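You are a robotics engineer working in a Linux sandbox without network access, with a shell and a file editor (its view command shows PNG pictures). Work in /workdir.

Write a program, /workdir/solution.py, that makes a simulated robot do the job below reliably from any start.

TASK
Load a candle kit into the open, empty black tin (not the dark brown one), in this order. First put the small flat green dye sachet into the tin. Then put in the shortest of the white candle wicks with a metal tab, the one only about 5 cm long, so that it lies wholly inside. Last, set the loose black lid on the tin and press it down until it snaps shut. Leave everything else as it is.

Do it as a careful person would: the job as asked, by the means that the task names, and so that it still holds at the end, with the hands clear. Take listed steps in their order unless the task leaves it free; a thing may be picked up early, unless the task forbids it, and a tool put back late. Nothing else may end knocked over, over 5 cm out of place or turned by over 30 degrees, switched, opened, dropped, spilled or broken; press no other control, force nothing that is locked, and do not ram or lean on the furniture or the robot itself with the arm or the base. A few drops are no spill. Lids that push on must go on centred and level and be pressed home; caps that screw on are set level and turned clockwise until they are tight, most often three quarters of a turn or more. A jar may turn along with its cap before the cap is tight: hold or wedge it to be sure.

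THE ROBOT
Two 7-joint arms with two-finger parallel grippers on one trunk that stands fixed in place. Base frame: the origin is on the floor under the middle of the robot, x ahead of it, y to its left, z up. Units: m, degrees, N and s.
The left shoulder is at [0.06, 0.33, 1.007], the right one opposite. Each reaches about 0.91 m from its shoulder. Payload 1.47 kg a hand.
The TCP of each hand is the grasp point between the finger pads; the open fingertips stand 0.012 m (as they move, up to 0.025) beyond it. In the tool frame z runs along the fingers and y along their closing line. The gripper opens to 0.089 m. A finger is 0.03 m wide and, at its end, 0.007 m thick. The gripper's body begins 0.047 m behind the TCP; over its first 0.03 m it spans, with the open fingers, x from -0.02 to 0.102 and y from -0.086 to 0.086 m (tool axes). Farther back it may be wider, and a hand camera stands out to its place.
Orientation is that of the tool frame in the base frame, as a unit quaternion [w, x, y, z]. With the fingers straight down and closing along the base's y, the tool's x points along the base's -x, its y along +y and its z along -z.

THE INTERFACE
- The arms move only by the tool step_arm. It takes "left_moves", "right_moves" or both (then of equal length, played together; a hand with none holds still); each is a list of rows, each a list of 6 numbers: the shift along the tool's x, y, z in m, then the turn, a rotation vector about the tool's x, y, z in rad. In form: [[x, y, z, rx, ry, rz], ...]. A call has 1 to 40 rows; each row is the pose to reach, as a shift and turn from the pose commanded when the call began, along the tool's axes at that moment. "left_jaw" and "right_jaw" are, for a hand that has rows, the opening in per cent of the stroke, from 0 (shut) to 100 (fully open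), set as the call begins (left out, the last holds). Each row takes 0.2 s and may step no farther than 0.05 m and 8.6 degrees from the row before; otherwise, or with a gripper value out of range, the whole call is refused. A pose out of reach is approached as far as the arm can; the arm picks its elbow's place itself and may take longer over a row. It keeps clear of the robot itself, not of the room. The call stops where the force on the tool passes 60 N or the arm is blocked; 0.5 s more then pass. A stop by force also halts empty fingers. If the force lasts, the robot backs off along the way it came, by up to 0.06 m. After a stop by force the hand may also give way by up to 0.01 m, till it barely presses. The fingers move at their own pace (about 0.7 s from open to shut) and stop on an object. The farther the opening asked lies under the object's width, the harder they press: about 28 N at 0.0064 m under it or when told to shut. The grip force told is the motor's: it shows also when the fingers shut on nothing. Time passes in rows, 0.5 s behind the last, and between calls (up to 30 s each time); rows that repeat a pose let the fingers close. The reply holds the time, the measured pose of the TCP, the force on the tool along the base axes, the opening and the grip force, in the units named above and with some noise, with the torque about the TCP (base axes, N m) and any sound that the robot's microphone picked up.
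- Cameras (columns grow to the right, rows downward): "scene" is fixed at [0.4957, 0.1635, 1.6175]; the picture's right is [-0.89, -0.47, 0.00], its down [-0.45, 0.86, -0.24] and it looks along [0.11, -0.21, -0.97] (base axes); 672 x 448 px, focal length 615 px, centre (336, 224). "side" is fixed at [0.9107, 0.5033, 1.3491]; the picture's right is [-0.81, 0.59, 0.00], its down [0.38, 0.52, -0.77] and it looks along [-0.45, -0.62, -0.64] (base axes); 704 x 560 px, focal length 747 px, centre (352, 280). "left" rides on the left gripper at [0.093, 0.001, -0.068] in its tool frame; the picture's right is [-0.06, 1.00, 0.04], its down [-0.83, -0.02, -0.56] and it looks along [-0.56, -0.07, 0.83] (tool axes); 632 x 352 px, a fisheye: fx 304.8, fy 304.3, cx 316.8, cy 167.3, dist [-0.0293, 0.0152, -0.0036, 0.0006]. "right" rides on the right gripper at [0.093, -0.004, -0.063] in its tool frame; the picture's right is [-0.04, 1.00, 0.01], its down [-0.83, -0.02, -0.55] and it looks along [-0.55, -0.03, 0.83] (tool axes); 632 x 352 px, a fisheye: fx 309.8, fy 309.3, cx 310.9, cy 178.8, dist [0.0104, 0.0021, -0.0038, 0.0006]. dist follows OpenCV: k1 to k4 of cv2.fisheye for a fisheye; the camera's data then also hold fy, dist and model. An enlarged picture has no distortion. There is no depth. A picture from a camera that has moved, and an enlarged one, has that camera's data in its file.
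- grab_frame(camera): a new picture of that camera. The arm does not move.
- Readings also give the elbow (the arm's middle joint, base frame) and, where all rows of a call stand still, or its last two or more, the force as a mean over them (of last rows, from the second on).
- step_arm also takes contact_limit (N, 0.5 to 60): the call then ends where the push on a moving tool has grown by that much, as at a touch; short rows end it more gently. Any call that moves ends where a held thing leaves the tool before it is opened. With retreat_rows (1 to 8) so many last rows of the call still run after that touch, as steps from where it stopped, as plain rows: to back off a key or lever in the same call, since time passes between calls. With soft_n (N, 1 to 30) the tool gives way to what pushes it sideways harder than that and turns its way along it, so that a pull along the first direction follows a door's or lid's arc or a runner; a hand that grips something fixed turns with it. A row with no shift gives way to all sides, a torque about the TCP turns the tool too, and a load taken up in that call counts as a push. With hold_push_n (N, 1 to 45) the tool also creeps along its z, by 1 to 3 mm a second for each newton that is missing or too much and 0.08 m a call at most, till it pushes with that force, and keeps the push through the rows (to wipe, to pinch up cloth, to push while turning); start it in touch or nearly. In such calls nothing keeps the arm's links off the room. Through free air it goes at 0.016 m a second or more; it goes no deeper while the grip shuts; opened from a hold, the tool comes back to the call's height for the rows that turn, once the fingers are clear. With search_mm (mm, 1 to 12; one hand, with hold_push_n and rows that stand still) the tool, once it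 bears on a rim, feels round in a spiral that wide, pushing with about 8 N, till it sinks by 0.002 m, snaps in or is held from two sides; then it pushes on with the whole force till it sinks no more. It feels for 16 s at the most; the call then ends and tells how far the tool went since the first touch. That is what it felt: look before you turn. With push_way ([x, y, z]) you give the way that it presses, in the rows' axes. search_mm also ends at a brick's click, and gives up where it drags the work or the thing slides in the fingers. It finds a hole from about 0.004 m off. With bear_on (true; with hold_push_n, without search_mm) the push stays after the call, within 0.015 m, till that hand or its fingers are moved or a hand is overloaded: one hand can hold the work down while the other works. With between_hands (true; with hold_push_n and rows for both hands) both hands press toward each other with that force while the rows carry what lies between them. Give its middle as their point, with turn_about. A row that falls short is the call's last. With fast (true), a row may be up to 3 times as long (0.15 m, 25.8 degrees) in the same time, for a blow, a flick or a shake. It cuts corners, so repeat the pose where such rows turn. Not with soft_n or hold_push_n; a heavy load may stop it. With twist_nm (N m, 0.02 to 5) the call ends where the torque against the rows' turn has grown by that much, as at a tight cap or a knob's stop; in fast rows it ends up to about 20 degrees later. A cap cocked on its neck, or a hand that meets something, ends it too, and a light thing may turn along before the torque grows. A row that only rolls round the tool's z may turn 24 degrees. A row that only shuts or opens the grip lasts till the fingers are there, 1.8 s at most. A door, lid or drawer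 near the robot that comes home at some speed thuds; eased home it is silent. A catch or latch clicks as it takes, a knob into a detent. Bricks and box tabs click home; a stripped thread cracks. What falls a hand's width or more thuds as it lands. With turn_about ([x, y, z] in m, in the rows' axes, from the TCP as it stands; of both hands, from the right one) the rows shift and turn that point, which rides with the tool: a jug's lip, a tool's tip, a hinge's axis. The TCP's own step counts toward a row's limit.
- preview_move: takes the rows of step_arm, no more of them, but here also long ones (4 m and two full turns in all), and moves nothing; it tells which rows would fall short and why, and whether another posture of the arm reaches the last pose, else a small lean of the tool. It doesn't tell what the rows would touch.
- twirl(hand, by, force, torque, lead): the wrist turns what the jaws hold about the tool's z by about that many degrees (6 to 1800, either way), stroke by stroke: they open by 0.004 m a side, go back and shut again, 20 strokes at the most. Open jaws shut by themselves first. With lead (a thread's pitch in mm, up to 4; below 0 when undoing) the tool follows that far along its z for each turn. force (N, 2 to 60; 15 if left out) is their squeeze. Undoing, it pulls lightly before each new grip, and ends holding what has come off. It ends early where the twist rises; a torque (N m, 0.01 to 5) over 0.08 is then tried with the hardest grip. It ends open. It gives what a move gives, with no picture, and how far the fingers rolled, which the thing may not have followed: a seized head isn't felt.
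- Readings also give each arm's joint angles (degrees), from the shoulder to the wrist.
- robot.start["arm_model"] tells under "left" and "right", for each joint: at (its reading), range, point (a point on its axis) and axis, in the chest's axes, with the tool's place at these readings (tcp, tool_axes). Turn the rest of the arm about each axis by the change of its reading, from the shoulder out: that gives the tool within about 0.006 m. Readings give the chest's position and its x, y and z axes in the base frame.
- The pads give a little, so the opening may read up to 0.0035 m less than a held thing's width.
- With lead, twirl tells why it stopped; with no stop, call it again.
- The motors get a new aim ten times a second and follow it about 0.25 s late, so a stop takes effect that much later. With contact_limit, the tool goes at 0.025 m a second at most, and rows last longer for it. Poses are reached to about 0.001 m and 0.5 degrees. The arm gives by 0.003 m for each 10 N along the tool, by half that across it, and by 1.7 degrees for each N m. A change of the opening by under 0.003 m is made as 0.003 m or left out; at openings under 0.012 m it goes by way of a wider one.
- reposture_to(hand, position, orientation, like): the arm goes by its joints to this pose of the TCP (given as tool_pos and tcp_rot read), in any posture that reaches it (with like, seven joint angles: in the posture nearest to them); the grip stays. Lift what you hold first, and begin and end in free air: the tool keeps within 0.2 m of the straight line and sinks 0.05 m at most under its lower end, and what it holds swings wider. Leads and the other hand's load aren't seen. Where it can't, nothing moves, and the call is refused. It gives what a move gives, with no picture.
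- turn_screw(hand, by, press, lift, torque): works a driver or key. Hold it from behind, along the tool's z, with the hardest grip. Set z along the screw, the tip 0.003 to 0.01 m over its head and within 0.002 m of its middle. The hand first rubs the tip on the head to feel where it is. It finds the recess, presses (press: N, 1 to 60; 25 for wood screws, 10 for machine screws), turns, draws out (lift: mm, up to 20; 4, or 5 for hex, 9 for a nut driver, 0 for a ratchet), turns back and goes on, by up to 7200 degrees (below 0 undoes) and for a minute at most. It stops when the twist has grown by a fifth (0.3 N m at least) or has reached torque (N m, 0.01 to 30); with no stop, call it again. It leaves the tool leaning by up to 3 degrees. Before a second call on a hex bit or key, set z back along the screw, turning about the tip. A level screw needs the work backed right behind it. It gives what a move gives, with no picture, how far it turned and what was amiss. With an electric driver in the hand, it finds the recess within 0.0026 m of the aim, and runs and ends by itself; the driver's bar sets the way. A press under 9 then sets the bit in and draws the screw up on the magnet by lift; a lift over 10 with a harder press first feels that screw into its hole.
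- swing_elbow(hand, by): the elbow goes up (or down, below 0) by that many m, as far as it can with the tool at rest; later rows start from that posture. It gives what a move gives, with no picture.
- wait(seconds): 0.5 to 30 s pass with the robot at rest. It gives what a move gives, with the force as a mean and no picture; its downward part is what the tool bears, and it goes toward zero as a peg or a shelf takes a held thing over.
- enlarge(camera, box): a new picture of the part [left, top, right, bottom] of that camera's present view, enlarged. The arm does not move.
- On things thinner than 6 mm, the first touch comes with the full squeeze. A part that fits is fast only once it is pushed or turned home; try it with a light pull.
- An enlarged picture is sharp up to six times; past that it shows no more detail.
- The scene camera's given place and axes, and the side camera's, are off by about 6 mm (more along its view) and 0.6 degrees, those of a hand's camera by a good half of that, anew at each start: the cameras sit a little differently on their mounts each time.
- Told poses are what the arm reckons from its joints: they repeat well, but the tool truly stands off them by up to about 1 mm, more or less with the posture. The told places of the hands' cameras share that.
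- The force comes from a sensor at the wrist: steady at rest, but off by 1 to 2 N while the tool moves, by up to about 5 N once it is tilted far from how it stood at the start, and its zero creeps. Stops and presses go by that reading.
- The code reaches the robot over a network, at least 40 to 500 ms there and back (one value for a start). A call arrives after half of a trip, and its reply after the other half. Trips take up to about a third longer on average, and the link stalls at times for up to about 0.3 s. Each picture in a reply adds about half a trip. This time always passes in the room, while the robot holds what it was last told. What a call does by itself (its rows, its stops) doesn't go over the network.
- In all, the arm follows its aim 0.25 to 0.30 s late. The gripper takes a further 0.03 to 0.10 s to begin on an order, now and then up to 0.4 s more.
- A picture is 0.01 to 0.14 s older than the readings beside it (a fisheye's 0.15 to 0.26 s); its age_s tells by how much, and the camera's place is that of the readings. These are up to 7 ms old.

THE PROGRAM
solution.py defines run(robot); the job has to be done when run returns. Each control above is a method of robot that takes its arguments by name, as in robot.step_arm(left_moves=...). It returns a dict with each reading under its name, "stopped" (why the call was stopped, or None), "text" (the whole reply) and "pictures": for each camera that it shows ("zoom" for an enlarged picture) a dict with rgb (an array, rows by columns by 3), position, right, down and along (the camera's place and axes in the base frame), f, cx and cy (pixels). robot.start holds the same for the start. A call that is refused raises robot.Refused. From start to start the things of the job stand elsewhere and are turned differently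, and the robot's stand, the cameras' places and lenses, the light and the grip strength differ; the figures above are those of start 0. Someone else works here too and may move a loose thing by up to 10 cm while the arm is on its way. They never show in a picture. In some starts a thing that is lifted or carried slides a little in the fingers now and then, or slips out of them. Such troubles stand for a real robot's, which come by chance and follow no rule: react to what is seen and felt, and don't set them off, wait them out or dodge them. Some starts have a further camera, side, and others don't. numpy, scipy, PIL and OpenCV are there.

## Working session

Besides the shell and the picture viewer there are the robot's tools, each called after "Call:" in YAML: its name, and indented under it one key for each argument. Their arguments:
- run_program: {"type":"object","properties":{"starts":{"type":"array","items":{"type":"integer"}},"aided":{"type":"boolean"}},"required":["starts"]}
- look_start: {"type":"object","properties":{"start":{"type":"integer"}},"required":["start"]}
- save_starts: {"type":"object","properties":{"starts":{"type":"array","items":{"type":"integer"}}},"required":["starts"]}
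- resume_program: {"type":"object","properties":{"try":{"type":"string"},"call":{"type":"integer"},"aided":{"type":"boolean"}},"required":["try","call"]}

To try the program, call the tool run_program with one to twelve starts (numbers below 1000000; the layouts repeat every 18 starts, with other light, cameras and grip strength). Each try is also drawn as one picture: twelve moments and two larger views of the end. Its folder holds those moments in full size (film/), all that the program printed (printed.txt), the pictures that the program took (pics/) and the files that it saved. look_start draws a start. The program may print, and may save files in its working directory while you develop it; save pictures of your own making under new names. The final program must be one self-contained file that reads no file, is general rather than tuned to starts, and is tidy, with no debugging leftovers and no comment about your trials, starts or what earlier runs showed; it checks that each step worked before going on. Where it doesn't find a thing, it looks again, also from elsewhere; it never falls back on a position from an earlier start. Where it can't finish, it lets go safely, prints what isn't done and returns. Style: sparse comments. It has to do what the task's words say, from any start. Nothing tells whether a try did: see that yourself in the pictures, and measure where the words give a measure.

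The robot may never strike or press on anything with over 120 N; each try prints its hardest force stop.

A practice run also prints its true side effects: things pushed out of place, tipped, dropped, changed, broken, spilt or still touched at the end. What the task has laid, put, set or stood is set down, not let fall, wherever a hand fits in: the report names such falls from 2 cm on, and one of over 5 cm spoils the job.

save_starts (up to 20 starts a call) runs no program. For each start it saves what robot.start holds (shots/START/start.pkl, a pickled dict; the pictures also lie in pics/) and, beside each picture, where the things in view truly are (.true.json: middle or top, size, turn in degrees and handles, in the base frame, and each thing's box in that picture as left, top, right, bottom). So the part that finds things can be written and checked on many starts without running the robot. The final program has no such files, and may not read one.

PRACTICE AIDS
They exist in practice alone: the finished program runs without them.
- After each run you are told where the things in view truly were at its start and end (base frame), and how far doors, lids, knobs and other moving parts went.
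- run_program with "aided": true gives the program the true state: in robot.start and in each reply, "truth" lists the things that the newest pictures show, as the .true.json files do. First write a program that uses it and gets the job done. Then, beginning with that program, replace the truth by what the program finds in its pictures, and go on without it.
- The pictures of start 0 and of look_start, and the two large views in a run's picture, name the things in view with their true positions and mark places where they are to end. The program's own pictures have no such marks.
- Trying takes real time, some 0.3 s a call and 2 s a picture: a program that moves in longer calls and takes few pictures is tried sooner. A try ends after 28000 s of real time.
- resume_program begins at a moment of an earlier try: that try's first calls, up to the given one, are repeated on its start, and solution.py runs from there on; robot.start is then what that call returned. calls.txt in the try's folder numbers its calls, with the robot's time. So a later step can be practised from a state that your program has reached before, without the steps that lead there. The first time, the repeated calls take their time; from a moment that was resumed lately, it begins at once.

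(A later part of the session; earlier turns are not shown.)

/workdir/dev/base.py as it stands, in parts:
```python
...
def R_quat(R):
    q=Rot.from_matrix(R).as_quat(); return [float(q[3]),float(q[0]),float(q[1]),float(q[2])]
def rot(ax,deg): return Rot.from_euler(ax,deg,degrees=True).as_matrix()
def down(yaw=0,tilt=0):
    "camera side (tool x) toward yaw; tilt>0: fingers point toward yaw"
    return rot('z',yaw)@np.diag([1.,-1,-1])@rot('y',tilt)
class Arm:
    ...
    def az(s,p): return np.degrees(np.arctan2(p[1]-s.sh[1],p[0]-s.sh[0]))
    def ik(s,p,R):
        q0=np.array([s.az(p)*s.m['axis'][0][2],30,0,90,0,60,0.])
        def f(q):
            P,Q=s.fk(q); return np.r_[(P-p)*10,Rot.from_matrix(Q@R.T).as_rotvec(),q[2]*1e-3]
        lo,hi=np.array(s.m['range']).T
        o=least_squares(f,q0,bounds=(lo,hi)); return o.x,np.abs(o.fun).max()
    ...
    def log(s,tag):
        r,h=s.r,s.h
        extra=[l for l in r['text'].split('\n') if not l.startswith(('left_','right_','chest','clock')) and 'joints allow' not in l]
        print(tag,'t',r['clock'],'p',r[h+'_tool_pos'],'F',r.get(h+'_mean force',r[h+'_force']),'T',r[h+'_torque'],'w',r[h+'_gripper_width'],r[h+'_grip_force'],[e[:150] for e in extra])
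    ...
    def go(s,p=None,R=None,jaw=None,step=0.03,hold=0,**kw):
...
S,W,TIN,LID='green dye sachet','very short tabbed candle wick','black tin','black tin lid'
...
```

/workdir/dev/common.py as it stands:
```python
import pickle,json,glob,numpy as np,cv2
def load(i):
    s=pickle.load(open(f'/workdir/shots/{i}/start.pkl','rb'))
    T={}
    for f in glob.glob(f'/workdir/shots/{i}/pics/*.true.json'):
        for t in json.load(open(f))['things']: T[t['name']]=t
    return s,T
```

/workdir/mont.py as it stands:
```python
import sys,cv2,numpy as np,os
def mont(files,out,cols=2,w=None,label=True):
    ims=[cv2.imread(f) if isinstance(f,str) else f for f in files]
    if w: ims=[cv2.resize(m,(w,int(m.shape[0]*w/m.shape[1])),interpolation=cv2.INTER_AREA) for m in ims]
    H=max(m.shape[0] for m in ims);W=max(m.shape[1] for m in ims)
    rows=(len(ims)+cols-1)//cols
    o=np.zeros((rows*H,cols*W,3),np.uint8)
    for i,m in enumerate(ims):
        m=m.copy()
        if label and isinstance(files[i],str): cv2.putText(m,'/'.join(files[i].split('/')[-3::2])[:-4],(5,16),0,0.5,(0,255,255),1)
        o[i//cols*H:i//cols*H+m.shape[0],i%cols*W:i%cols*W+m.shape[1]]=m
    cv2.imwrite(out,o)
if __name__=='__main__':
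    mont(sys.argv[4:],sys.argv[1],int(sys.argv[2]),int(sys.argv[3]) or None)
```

```bash
cd /workdir/dev; cat > t.py <<'E'
from common import *
from base import *
np.set_printoptions(precision=3,suppress=True,linewidth=160)
for i in range(18):
    s,T=load(i); z0=T[TIN]['foot_top_z'][0]
    print(i,z0,np.array(s['left_tool_pos'])-[0,0,z0],np.array(s['right_tool_pos'])-[0,0,z0],s['chest position'],s['left_joint angles'][0],s['right_joint angles'][0])
class Rb: pass
rb=Rb(); rb.start=s
print(s.keys()); print(s['arm_model']['right']['range'], s['arm_model']['right']['point'][:2], s['arm_model']['left']['point'][:2])
for h,sg in (('right',-1),('left',1)):
    a=Arm(rb,h)
    for p,t in [((0.38,0.4,1.02),0),((0.40,0.4,1.02),0),((0.45,0.33,1.02),0),((0.5,0.33,1.0),30),((0.6,0.33,1.0),30),((0.7,0.33,1.0),30),((0.5,0.33,0.8),30),((0.6,0.33,0.8),30),((0.5,0.33,0.7),30),((0.6,0.33,0.7),30),((0.7,0.33,0.7),30)]:
        p=np.array(p)*[1,sg,1]
        print(h,p,t,a.ik(p,down(a.az(p),t)))
E
python t.py; ls ../runs/011_start3 ../runs/011_start3/pics
```

```text
0 0.72 [0.454 0.257 0.267] [ 0.432 -0.165  0.276] [-0.0001, 0.0, 1.0071] 50.8 66.7
1 0.705 [0.522 0.205 0.256] [ 0.427 -0.179  0.307] [0.0001, 0.0001, 1.007] 6.4 66.2
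2 0.767 [0.436 0.156 0.301] [ 0.347 -0.182  0.337] [-0.0, -0.0001, 1.007] 50.2 60.9
3 0.691 [0.492 0.136 0.267] [ 0.458 -0.275  0.293] [-0.0001, 0.0002, 1.007] 15.8 81.5
4 0.693 [0.43  0.171 0.33 ] [ 0.52  -0.188  0.248] [0.0001, 0.0001, 1.0071] 73.5 -59.9
5 0.677 [0.443 0.135 0.341] [ 0.431 -0.17   0.337] [0.0001, 0.0, 1.0071] 46.9 66.3
6 0.679 [0.559 0.229 0.309] [ 0.431 -0.169  0.334] [0.0, -0.0, 1.007] -9.8 66.4
7 0.722 [0.384 0.259 0.348] [ 0.384 -0.079  0.336] [-0.0, -0.0001, 1.007] 45.4 44.5
8 0.766 [0.423 0.187 0.272] [ 0.446 -0.12   0.281] [0.0, 0.0, 1.007] 96.1 40.9
9 0.792 [0.378 0.101 0.327] [ 0.371 -0.276  0.331] [0.0001, 0.0001, 1.0071] 50.2 80.3
10 0.713 [0.439 0.147 0.297] [ 0.391 -0.247  0.339] [-0.0, -0.0, 1.0071] 47.9 63.3
11 0.772 [0.338 0.199 0.342] [ 0.381 -0.089  0.327] [-0.0001, 0.0001, 1.0069] 39.6 46.8
12 0.761 [0.441 0.139 0.252] [ 0.418 -0.198  0.264] [0.0, 0.0002, 1.0071] 38.1 65.6
13 0.788 [ 0.463 -0.008  0.29 ] [ 0.45  -0.47   0.356] [0.0001, -0.0, 1.0071] 26.8 -82.8
14 0.795 [0.346 0.183 0.321] [ 0.419 -0.196  0.281] [-0.0, 0.0001, 1.007] 51.0 92.2
15 0.771 [0.402 0.54  0.311] [ 0.459 -0.283  0.267] [-0.0, -0.0, 1.0069] -52.8 86.4
16 0.795 [0.385 0.256 0.299] [ 0.369 -0.132  0.308] [-0.0002, -0.0001, 1.007] 48.3 57.0
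17 0.693 [0.435 0.158 0.35 ] [ 0.485 -0.223  0.247] [-0.0001, -0.0001, 1.0072] 50.3 98.4
dict_keys(['stopped', 'text', 'clock', 'left_tool_pos', 'left_tcp_rot', 'left_force', 'left_torque', 'left_gripper_width', 'left_grip_force', 'left_joint angles', 'left_elbow', 'right_tool_pos', 'right_tcp_rot', 'right_force', 'right_torque', 'right_gripper_width', 'right_grip_force', 'right_joint angles', 'right_elbow', 'chest position', 'chest axes', 'pictures', 'arm_model'])
[[-175.0, 175.0], [-116.0, 118.0], [-175.0, 175.0], [-3.0, 181.0], [-175.0, 175.0], [-95.0, 178.0], [-175.0, 175.0]] [[0.06, -0.33, 0.0], [0.06, -0.33, 0.0]] [[0.06, 0.33, 0.0], [0.06, 0.33, 0.0]]
right [ 0.38 -0.4   1.02] 0 (array([-12.311, -29.583,  -0.   , 135.782,  -0.005,  73.798,   0.   ]), np.float64(9.43689570931383e-15))
right [ 0.4  -0.4   1.02] 0 (array([-11.607, -25.548,  -0.   , 132.772,  -0.005,  72.773,  -0.   ]), np.float64(8.326672684688674e-15))
right [ 0.45 -0.33  1.02] 0 (array([  0.022, -16.975,  -0.   , 125.602,  -0.005,  71.37 ,  -0.   ]), np.float64(9.724998584204059e-11))
right [ 0.5  -0.33  1.  ] 30 (array([  0.018, -25.726,  -0.   , 148.151,  -0.009,  27.573,   0.002]), np.float64(9.171552406428418e-11))
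right [ 0.6  -0.33  1.  ] 30 (array([  0.017,  -5.566,  -0.   , 129.723,  -0.007,  25.84 ,   0.001]), np.float64(5.0308646137864343e-11))
right [ 0.7  -0.33  1.  ] 30 (array([  0.017,  12.75 ,  -0.   , 107.505,  -0.004,  29.74 ,  -0.001]), np.float64(3.152877958711997e-10))
right [ 0.5  -0.33  0.8 ] 30 (array([  0.022,   8.166,  -0.   , 157.991,   0.013, -16.159,  -0.016]), np.float64(4.713451851046102e-12))
right [ 0.6  -0.33  0.8 ] 30 (array([  0.023,  20.178,   0.   , 137.766,   0.03 ,  -7.947,  -0.03 ]), np.float64(3.3306690738754696e-14))
right [ 0.5  -0.33  0.7 ] 30 (array([  0.02 ,  33.142,  -0.   , 151.972,   0.   , -35.117,  -0.006]), np.float64(2.3037127760971998e-11))
right [ 0.6  -0.33  0.7 ] 30 (array([  0.018,  38.646,  -0.   , 132.933,  -0.   , -21.582,  -0.005]), np.float64(8.099043657949778e-10))
right [ 0.7  -0.33  0.7 ] 30 (array([  0.016,  47.742,  -0.   , 110.558,  -0.007,  -8.305,   0.002]), np.float64(9.625633623500107e-13))
left [0.38 0.4  1.02] 0 (array([-12.364, -29.535,   0.   , 135.746,   0.002,  73.786,  -0.014]), np.float64(1.120659121056633e-11))
left [0.4  0.4  1.02] 0 (array([-11.657, -25.501,   0.   , 132.735,   0.003,  72.763,  -0.013]), np.float64(8.271161533457416e-14))
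left [0.45 0.33 1.02] 0 (array([ -0.024, -16.935,   0.   , 125.568,   0.003,  71.365,  -0.012]), np.float64(2.6645352591003757e-13))
left [0.5  0.33 1.  ] 30 (array([ -0.023, -25.689,   0.   , 148.108,   0.014,  27.58 ,  -0.021]), np.float64(3.785860513971784e-13))
left [0.6  0.33 1.  ] 30 (array([ -0.018,  -5.528,   0.   , 129.676,   0.015,  25.853,  -0.019]), np.float64(4.851674617611934e-13))
left [0.7  0.33 1.  ] 30 (array([ -0.015,  12.792,   0.   , 107.453,   0.016,  29.758,  -0.017]), np.float64(1.6653345369377348e-15))
left [0.5  0.33 0.8 ] 30 (array([ -0.038,   8.185,   0.   , 157.947,  -0.046, -16.131,   0.023]), np.float64(7.236045096448152e-11))
left [0.6  0.33 0.8 ] 30 (array([ -0.047,  20.205,  -0.   , 137.721,  -0.147,  -7.922,   0.116]), np.float64(1.1213252548714081e-13))
left [0.5  0.33 0.7 ] 30 (array([ -0.03 ,  33.153,   0.   , 151.934,  -0.016, -35.082,  -0.   ]), np.float64(1.404210081545898e-11))
left [0.6  0.33 0.7 ] 30 (array([ -0.025,  38.668,  -0.   , 132.891,  -0.024, -21.554,   0.013]), np.float64(9.658940314238862e-14))
left [0.7  0.33 0.7 ] 30 (array([ -0.032,  47.773,  -0.   , 110.51 ,  -0.099,  -8.278,   0.083]), np.float64(4.95028462665914e-10))
../runs/011_start3:
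calls.txt
film
film.png
pics
printed.txt
solution.py

../runs/011_start3/pics:
000_left.json
000_left.png
000_right.json
000_right.png
000_scene.json
000_scene.png
000_side.json
000_side.png
010_zoom.json
010_zoom.png
031_zoom.json
031_zoom.png
052_zoom.json
052_zoom.png
074_zoom.json
074_zoom.png
094_zoom.json
094_zoom.png
113_zoom.json
113_zoom.png
132_zoom.json
132_zoom.png
151_zoom.json
151_zoom.png
169_zoom.json
169_zoom.png
187_zoom.json
187_zoom.png
205_zoom.json
205_zoom.png
206_right.json
206_right.png
259_zoom.json
259_zoom.png
```

```bash
cd /workdir; python mont.py pics/m1.png 2 632 runs/011_start3/pics/000_left.png runs/011_start3/pics/206_right.png runs/011_start3/pics/205_zoom.png runs/011_start3/pics/259_zoom.png; cat runs/011_start3/pics/205_zoom.json;  cat runs/011_start3/pics/206_right.json
```

```text
{"position": [0.7997, -0.0487, 0.8619], "right": [0.369, -0.9262, -0.0785], "down": [-0.91, -0.3772, 0.1717], "along": [-0.1886, 0.008, -0.9821], "f": 837.0, "cx": 327.4, "cy": 94.0, "age_s": 0.212}{"position": [0.7997, -0.0488, 0.8617], "right": [0.3689, -0.9262, -0.0785], "down": [-0.91, -0.3771, 0.1719], "along": [-0.1888, 0.008, -0.982], "f": 307.4, "cx": 319.4, "cy": 181.8, "fy": 306.8, "dist": [-0.0052, 0.0183, -0.0013, 0.0], "model": "fisheye", "age_s": 0.206}
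```

View /workdir/pics/m1.png

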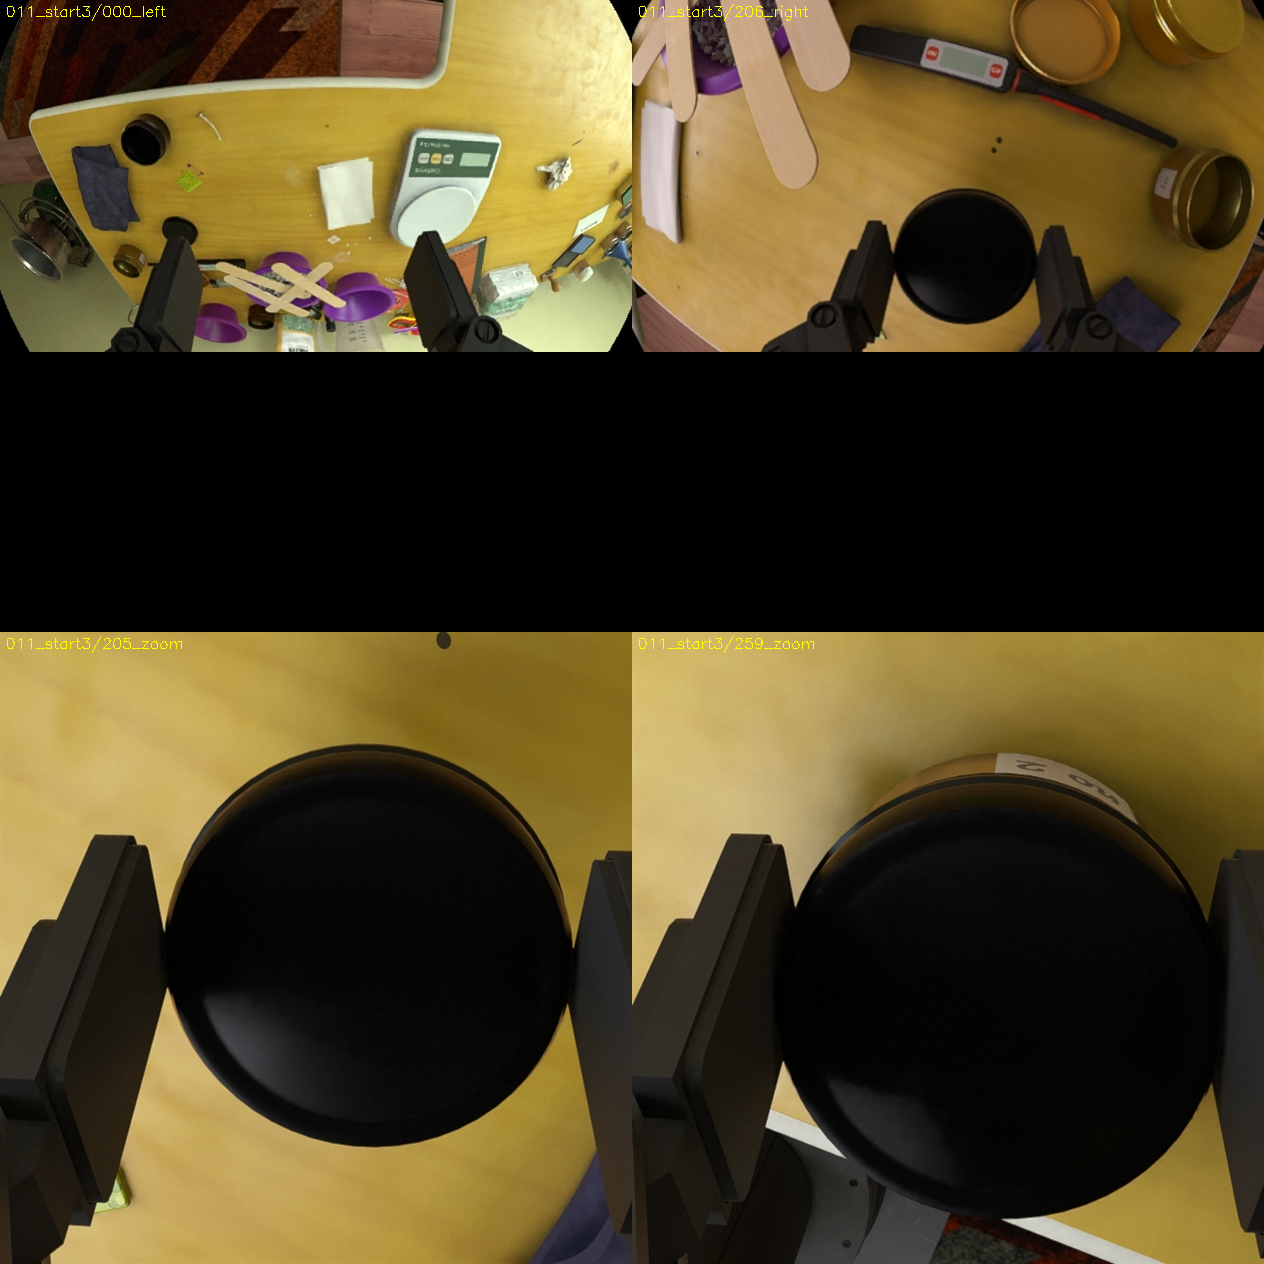

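```bash
cd /workdir; cat > dev/rec.py <<'E'

class Recorder:
    def __init__(s, robot):
        s._r = robot; s.start = robot.start; s.Refused = robot.Refused; s.log = [('start', {}, s._strip(robot.start), None)]; s.tag = None
        s.T = {t['name']: t for t in robot.start.get('truth', [])}
    def _strip(s, r):
        r = dict(r)
        if r.get('pictures'):
            import cv2
            r['pictures'] = {k: dict(v, rgb=cv2.imencode('.png', v['rgb'])[1]) for k, v in r['pictures'].items()}
        return r
    def __getattr__(s, n):
        def f(**kw):
            r = getattr(s._r, n)(**kw)
            s.T.update({t['name']: t for t in r.get('truth', [])})
            s.log.append((n, kw, s._strip(r), s.tag)); return r
        return f
    def save(s):
        import pickle
        pickle.dump(s.log, open('log.pkl', 'wb'))
E
cat dev/base.py dev/rec.py > solution.py; cat >> solution.py <<'E'

up=lambda d:np.array([0,0,d])
def slack(a,p,R):
    d=p-0.247*R[:,2]-a.sh; al=d@R[:,2]
    return 0.649-np.hypot(al,np.linalg.norm(d-al*R[:,2])-0.076)
def setup(a):
    c=a.robot.start['pictures'][a.h]; a.c=c
    a.ct=a.R.T@(np.array(c['position'])-a.p); a.cR=np.array([c['right'],c['down'],c['along']])@a.R
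def ready(a,z):
    sg=np.sign(a.sh[1]); p=np.array([0.38,0.40*sg,z]); R=down(a.az(p))
    a.r=a.robot.reposture_to(hand=a.h,position=p.tolist(),orientation=R_quat(R),like=[-12,-30,0,135,0,74,0]); a.p,a.R=p,R; a.log('READY')
def zoom(a,P,rad,tag):
    v=a.cR@(a.R.T@(P-a.p)-a.ct); n=np.linalg.norm(v); th=np.arccos(v[2]/n)
    u=v[:2]/np.linalg.norm(v[:2])*th*a.c['f']+[a.c['cx'],a.c['cy']]
    h=min(176,np.arctan(rad/n)*a.c['f']); u=np.clip(u,h,np.array([632,352])-h)
    a.robot.tag=tag
    return a.robot.enlarge(camera=a.h,box=[int(x) for x in np.r_[u-h,u+h].round()])
def over(a,P,h,yaw,tilt,**kw):
    R=down(yaw,tilt); p=P+up(h)-R@a.ct
    print('slack',slack(a,p,R)); a.go(p,R,step=0.045,**kw); print('   q',a.r[a.h+'_joint angles'])
def job(robot):
    T=robot.T; z0=T[TIN]['foot_top_z'][0]
    at=lambda n:np.r_[T[n]['centre'][:2],z0]
    A={h:Arm(robot,h) for h in('left','right')}
    for a in A.values(): setup(a)
    zs=min(a.p[2] for a in A.values())
    for a in A.values(): ready(a,a.p[2])
    robot.tag='scene'; c=robot.grab_frame(camera='scene')['pictures']['scene']
    mid=(at(TIN)+at(S)+at(W))/3
    v=np.array([c['right'],c['down'],c['along']])@(mid-c['position']); u=v[:2]/v[2]*c['f']+[c['cx'],c['cy']]
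    h=0.25/v[2]*c['f']; u=np.clip(u,h,np.array([672,448])-h)
    robot.tag='scenezoom'; robot.enlarge(camera='scene',box=[int(x) for x in np.r_[u-h,u+h]])
    best=lambda n:min(A.values(),key=lambda a:max(np.linalg.norm((at(m)-a.sh)[:2]) for m in (n,TIN)))
    for a in A.values():
        todo=[n for n in (S,W) if best(n) is a]
        if a.h=='left' and not todo: continue
        c=np.mean([at(n) for n in todo+[TIN]],0)
        az=a.az(c); Z=rot('z',az)
        if a.h=='right': c=c+Z@[0.04,0,0]
        H=zs+0.04-z0
        for k,(du,dv,dy,t) in enumerate([(0,.09,70,15),(0,.07,0,30),(-.08,0,0,40),(.04,0,0,30),(0,-.07,0,30),(0,-.09,-70,15)]):
            P=c+Z@[du,dv,0]; R=down(az+dy,t)
            while slack(a,P+up(H)-R@a.ct,R)<0.02: P=P-Z[:,0]*0.01
            over(a,P,H,az+dy,t)
            robot.tag=f'scan{k}'; robot.grab_frame(camera=a.h)
            robot.tag=f'scanz{k}'; robot.enlarge(camera=a.h,box=[140,0,492,352])
        for n in todo+[TIN]+([LID] if a.h=='right' else []):
            if n not in T: print('NOT LISTED',n); continue
            P=at(n); t=28
            over(a,P,0.23,a.az(P),t)
            zoom(a,P,0.06,n)
            robot.tag='raw '+n; robot.grab_frame(camera=a.h)
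        a.go(np.r_[a.p[:2],zs]-Z[:,0]*0.1,step=0.045)
        ready(a,zs)
def run(robot):
    r=Recorder(robot)
    try: job(r)
    finally: r.save(); print(' '*3000)
E
```

```text
(no output)
```

Call:
run_program:
  starts: [0,13]
  aided: true

```text
start 0: the program ran to its end; ended at 66 s after 59 calls; force stops 0; side effects: none; picture: runs/012_start0/film.png
truly, at the start (base frame, m): green dye sachet middle [0.754, 0.102, 0.721], turned -76.0 degrees; black tin middle [0.584, 0.111, 0.738], turned -15.0 degrees; very short tabbed candle wick middle [0.631, -0.064, 0.724], turned 131.0 degrees; scale unit key middle [0.638, 0.307, 0.742], slid to -0.0 (shut 0.0, open 0.001); scale tare key middle [0.637, 0.327, 0.742], slid to -0.0 (shut 0.0, open 0.001); scale power key middle [0.637, 0.346, 0.742], slid to -0.0 (shut 0.0, open 0.001); white paper serviette middle [0.711, 0.222, 0.722], its own corners [[0.642, 0.245, 0.721], [0.649, 0.253, 0.721], [0.769, 0.266, 0.722], [0.76, 0.271, 0.721]], 53% lying open; white kitchen scale middle [0.713, 0.363, 0.737], turned -89.0 degrees; dark blue rag middle [0.699, -0.179, 0.727], its own corners [[0.607, -0.13, 0.723], [0.651, -0.11, 0.724], [0.792, -0.174, 0.723], [0.764, -0.132, 0.723]], 55% lying open; wick sticker middle [0.808, 0.208, 0.721], turned -136.0 degrees
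truly, at the end (base frame, m): green dye sachet middle [0.754, 0.102, 0.721], turned -76.0 degrees; black tin middle [0.584, 0.111, 0.738], turned -15.0 degrees; very short tabbed candle wick middle [0.631, -0.064, 0.724], turned 131.0 degrees; scale power key middle [0.637, 0.346, 0.742], slid to -0.0 (shut 0.0, open 0.001); scale tare key middle [0.637, 0.327, 0.742], slid to -0.0 (shut 0.0, open 0.001); scale unit key middle [0.638, 0.307, 0.742], slid to -0.0 (shut 0.0, open 0.001); white kitchen scale middle [0.713, 0.363, 0.737], turned -89.0 degrees
truly, parts that move: scale unit key slides from 0 (shut) to 1 (open) mm: -0 at the start, -0 to -0 on the way, -0 at the end; scale tare key slides from 0 (shut) to 1 (open) mm: -0 at the start, -0 to -0 on the way, -0 at the end; scale power key slides from 0 (shut) to 1 (open) mm: -0 at the start, -0 to -0 on the way, -0 at the end; thermometer power key slides from 0 (shut) to 1 (open) mm: -0 at the start, -0 to -0 on the way, -0 at the end; thermometer unit key slides from 0 (shut) to 1 (open) mm: -0 at the start, -0 to -0 on the way, -0 at the end; lighter button slides from 0 (shut) to 4 (open) mm: -0 at the start, -0 to -0 on the way, -0 at the end

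start 13: the program ran to its end; ended at 36 s after 36 calls; force stops 0; side effects: none; picture: runs/012_start13/film.png
truly, at the start (base frame, m): green dye sachet middle [0.694, -0.347, 0.789], turned -18.0 degrees; black tin middle [0.622, -0.574, 0.807], turned 151.0 degrees; very short tabbed candle wick middle [0.461, -0.406, 0.791], turned -97.0 degrees; scale power key middle [0.526, -0.138, 0.811], slid to -0.0 (shut 0.0, open 0.001); scale tare key middle [0.514, -0.155, 0.811], slid to -0.0 (shut 0.0, open 0.001); crumpled tissue middle [0.574, 0.084, 0.801]; scale unit key middle [0.502, -0.173, 0.811], slid to -0.0 (shut 0.0, open 0.001); white kitchen scale middle [0.603, -0.171, 0.806], turned -125.0 degrees; white paper serviette middle [0.599, -0.367, 0.79], its own corners [[0.525, -0.339, 0.788], [0.533, -0.331, 0.789], [0.665, -0.322, 0.789], [0.655, -0.316, 0.789]], 53% lying open; wooden craft stick middle [0.75, -0.516, 0.849], turned -133.0 degrees; wooden craft stick middle [0.77, -0.433, 0.852], turned -144.0 degrees; wick sticker middle [0.692, -0.385, 0.788], turned -122.0 degrees; wooden craft stick middle [0.778, -0.465, 0.851], turned 143.0 degrees
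truly, at the end (base frame, m): green dye sachet middle [0.694, -0.347, 0.789], turned -18.0 degrees; black tin middle [0.622, -0.574, 0.807], turned 151.0 degrees; very short tabbed candle wick middle [0.461, -0.406, 0.791], turned -97.0 degrees; white paper serviette middle [0.599, -0.367, 0.79], its own corners [[0.525, -0.339, 0.788], [0.533, -0.331, 0.789], [0.665, -0.322, 0.789], [0.655, -0.316, 0.789]], 53% lying open; wax crumb middle [0.601, -0.452, 0.789], turned 66.0 degrees; scale unit key middle [0.502, -0.173, 0.811], slid to -0.0 (shut 0.0, open 0.001); scale tare key middle [0.514, -0.155, 0.811], slid to -0.0 (shut 0.0, open 0.001); sponge middle [0.641, 0.485, 0.805]; teaspoon middle [0.564, 0.618, 0.796], turned -67.0 degrees; scale power key middle [0.526, -0.138, 0.811], slid to -0.0 (shut 0.0, open 0.001); white kitchen scale middle [0.603, -0.171, 0.806], turned -125.0 degrees; wick sticker middle [0.692, -0.385, 0.788], turned -122.0 degrees
truly, parts that move: scale power key slides from 0 (shut) to 1 (open) mm: -0 at the start, -0 to -0 on the way, -0 at the end; scale tare key slides from 0 (shut) to 1 (open) mm: -0 at the start, -0 to -0 on the way, -0 at the end; scale unit key slides from 0 (shut) to 1 (open) mm: -0 at the start, -0 to -0 on the way, -0 at the end; thermometer power key slides from 0 (shut) to 1 (open) mm: -0 at the start, -0 to -0 on the way, -0 at the end; thermometer unit key slides from 0 (shut) to 1 (open) mm: -0 at the start, -0 to -0 on the way, -0 at the end
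```

```bash
cd /workdir; cut -c1-230 runs/012_start0/printed.txt | head -70; ls runs/012_start0 runs/012_start0/pics | head -120 | tr '\n' ' '
```

```text
READY t 4.1 p [0.3799, 0.4001, 0.9874] F [0.2, 0.0, -0.1] T [0.0, 0.04, -0.01] w 0.0888 0.0 []
READY t 7.8 p [0.3801, -0.4, 0.9961] F [0.0, 0.1, 0.1] T [-0.01, 0.0, 0.0] w 0.0888 0.1 []
slack 0.09667590817638472
GO [0.6537 0.1363 0.9376] None {} t 11.7 p [0.6542, 0.1382, 0.9376] F [0.4, -0.3, 0.1] T [0.04, 0.06, 0.01] w 0.0888 0.0 []
   q [10.2, 28.9, 16.0, 85.5, -24.6, 64.4, 84.2]
slack 0.22073802925317043
GO [0.65   0.1881 0.9221] None {} t 15.6 p [0.6499, 0.188, 0.9216] F [0.3, 1.3, 0.4] T [-0.14, 0.07, -0.1] w 0.0888 0.1 []
   q [-20.3, 15.9, 33.5, 120.8, -12.8, 16.2, 1.2]
slack 0.32051092102365525
GO [0.5686 0.1435 0.9157] None {} t 17.8 p [0.5678, 0.1427, 0.9158] F [0.2, 1.1, 0.5] T [-0.1, 0.07, -0.11] w 0.0888 0.0 []
   q [-1.1, 3.8, 16.2, 141.3, -28.4, -5.3, 23.9]
slack 0.18645198444261646
GO [0.6634 0.1087 0.9221] None {} t 19.9 p [0.6629, 0.1077, 0.9216] F [0.0, 0.7, 0.7] T [-0.06, 0.04, -0.06] w 0.0888 0.1 []
   q [-5.7, 21.5, 26.8, 111.5, -23.7, 20.4, 16.9]
slack 0.2207655943036423
GO [0.6018 0.0567 0.9221] None {} t 22.4 p [0.6025, 0.0571, 0.9223] F [0.2, 1.2, 0.5] T [-0.14, 0.05, -0.1] w 0.0888 0.1 []
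   q [1.8, 14.9, 25.1, 119.4, -27.6, 18.8, 28.3]
slack 0.09649220193602515
GO [0.6383 0.0936 0.9376] None {} t 26.2 p [0.6383, 0.0932, 0.9382] F [-0.2, 0.1, 0.0] T [-0.01, -0.04, 0.01] w 0.0888 0.0 []
   q [-19.1, 37.6, 49.7, 85.8, -15.5, 62.5, -60.8]
slack 0.15061182046407318
GO [0.7069 0.1176 0.8465] None {} t 29.5 p [0.7075, 0.1173, 0.8478] F [0.5, 1.0, 0.5] T [-0.12, 0.1, -0.09] w 0.0888 0.1 []
   q [4.2, 34.5, 14.6, 102.1, -21.6, 17.1, 15.0]
slack 0.3129532777497033
GO [0.5383 0.1302 0.8465] None {} t 31.7 p [0.5374, 0.1304, 0.8466] F [0.3, 1.0, 0.2] T [-0.1, 0.06, -0.08] w 0.0888 0.1 []
   q [2.1, 9.7, 17.2, 140.7, -21.5, 2.1, 17.1]
GO [0.4444 0.1647 0.9873] None {} t 34.1 p [0.4437, 0.1643, 0.9877] F [0.2, 0.8, 0.4] T [-0.08, 0.05, -0.05] w 0.0888 0.0 []
READY t 35.7 p [0.3802, 0.3998, 0.9878] F [0.3, -0.2, 0.0] T [0.04, 0.04, 0.0] w 0.0888 0.1 []
slack 0.050841475484895704
GO [0.6124 0.0496 0.9438] None {} t 40.1 p [0.6125, 0.0495, 0.9452] F [0.2, 0.2, -0.5] T [0.0, 0.06, 0.01] w 0.0888 0.0 []
   q [18.5, 39.6, 18.0, 68.4, 2.8, 68.4, -71.7]
slack 0.18215747944561728
GO [0.5634 0.0738 0.9275] None {} t 43.2 p [0.5641, 0.0722, 0.9289] F [1.0, -0.5, -0.4] T [0.06, 0.11, 0.02] w 0.0888 0.0 []
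   q [42.1, 19.0, -3.5, 111.3, -6.3, 20.0, 11.9]
slack 0.2819492767500188
GO [ 0.5493 -0.0186  0.9204] None {} t 45.1 p [0.5485, -0.0184, 0.9221] F [0.1, 0.6, 0.4] T [-0.05, 0.08, -0.05] w 0.0888 0.1 []
   q [30.3, 8.4, 2.0, 134.7, -1.4, -3.3, 0.8]
slack 0.14697516484669493
GO [0.6349 0.0367 0.9275] None {} t 47.1 p [0.6349, 0.0365, 0.9279] F [0.3, -0.3, 0.2] T [0.05, 0.07, 0.02] w 0.0888 0.0 []
   q [30.5, 25.4, 2.2, 101.9, -1.5, 22.8, 0.8]
slack 0.18118517207961315
GO [ 0.6393 -0.0438  0.9275] None {} t 49.6 p [0.6396, -0.0432, 0.9271] F [0.4, 0.1, 0.1] T [0.0, 0.07, 0.0] w 0.0888 0.1 []
   q [20.1, 19.5, 6.3, 111.0, 4.9, 19.8, -11.5]
slack 0.057842115325827725
GO [0.6287 0.0112 0.9438] None {} t 52.7 p [0.6292, 0.0123, 0.9433] F [0.3, -0.3, 0.2] T [0.06, 0.03, 0.02] w 0.0888 0.0 []
   q [46.2, 37.8, -16.0, 71.4, -4.9, 67.1, 72.9]
slack 0.2543325459377463
GO [ 0.5843 -0.0899  0.852 ] None {} t 55.8 p [0.5847, -0.0898, 0.8514] F [0.5, -0.2, -0.1] T [0.03, 0.06, 0.0] w 0.0888 0.0 []
   q [21.1, 17.1, 3.0, 128.5, -4.4, 6.3, 3.3]
slack 0.199505070138349
GO [0.5457 0.0738 0.852 ] None {} t 57.8 p [0.5476, 0.0736, 0.852] F [0.5, 0.0, 0.2] T [-0.01, 0.07, 0.0] w 0.0888 0.0 []
   q [33.4, 25.5, 5.9, 115.0, -9.0, 11.9, 6.5]
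slack 0.10548391848419758
GO [ 0.7414 -0.0801  0.852 ] None {} t 61.1 p [0.7412, -0.079, 0.8526] F [0.4, 0.0, 0.0] T [0.02, 0.06, 0.0] w 0.0888 0.0 []
   q [19.2, 40.7, 1.2, 89.2, -1.2, 22.2, 0.5]
GO [ 0.6574 -0.1344  0.9873] None {} t 64.0 p [0.6577, -0.1344, 0.9876] F [0.5, -0.5, -0.1] T [0.09, 0.06, 0.04] w 0.0888 0.0 []
READY t 65.7 p [0.3798, -0.4006, 0.9873] F [0.6, -0.5, 0.0] T [0.09, 0.08, 0.0] w 0.0888 0.0 []
                                                                                                                                                                                                                                      
runs/012_start0: calls.txt film film.png log.pkl pics printed.txt solution.py  runs/012_start0/pics: 000_left.json 000_left.png 000_right.json 000_right.png 000_scene.json 000_scene.png 000_side.json 000_side.png 004_scene.json 004_scene.png 005_zoom.json 005_zoom.png 007_left.json 007_left.png 008_zoom.json 008_zoom.png 011_left.json 011_left.png 012_zoom.json 012_zoom.png 014_left.json 014_left.png 015_zoom.json 015_zoom.png 017_left.json 017_left.png 018_zoom.json 018_zoom.png 021_left.json 021_left.png 022_zoom.json 022_zoom.png 024_left.json 024_left.png 025_zoom.json 025_zoom.png 028_zoom.json 028_zoom.png 029_left.json 029_left.png 031_zoom.json 031_zoom.png 032_left.json 032_left.png 037_right.json 037_right.png 038_zoom.json 038_zoom.png 041_right.json 041_right.png 042_zoom.json 042_zoom.png 044_right.json 044_right.png 045_zoom.json 045_zoom.png 047_right.json 047_right.png 048_zoom.json 048_zoom.png 051_right.json 051_right.png 052_zoom.json 052_zoom.png 054_right.json 054_right.png 055_zoom.json 055_zoom.png 058_zoom.json 058_zoom.png 059_right.json 059_right.png 061_zoom.json 061_zoom.png 062_right.json 062_right.png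 065_zoom.json 065_zoom.png 066_right.json 066_right.png 
```

```bash
cd /workdir; P=runs/012_start0/pics; python mont.py pics/m1.png 4 480 $P/005_zoom.png $P/038_zoom.png $P/042_zoom.png $P/045_zoom.png $P/048_zoom.png $P/052_zoom.png $P/055_zoom.png $P/028_zoom.png $P/031_zoom.png $P/058_zoom.png $P/061_zoom.png $P/065_zoom.png; cat $P/037_right.json $P/038_zoom.json; sed -n 36,44p runs/012_start0/calls.txt | cut -c1-150
```

```text
{"position": [0.5921, 0.1211, 1.0283], "right": [0.9813, 0.1919, -0.0178], "down": [0.1876, -0.9294, 0.3177], "along": [0.0444, -0.3152, -0.948], "f": 309.8, "cx": 310.9, "cy": 178.8, "fy": 309.3, "dist": [0.0104, 0.0021, -0.0038, 0.0006], "model": "fisheye", "age_s": 0.161}{"position": [0.5921, 0.1211, 1.0283], "right": [0.9813, 0.1919, -0.0178], "down": [0.1875, -0.9294, 0.3177], "along": [0.0444, -0.3152, -0.948], "f": 431.0, "cx": 304.0, "cy": 322.3, "age_s": 0.175}36 43.7 s enlarge
37 45.1 s step_arm
38 45.3 s grab_frame
39 45.6 s enlarge
40 47.1 s step_arm
41 47.3 s grab_frame
42 47.6 s enlarge
43 49.6 s step_arm
44 49.8 s grab_frame
```

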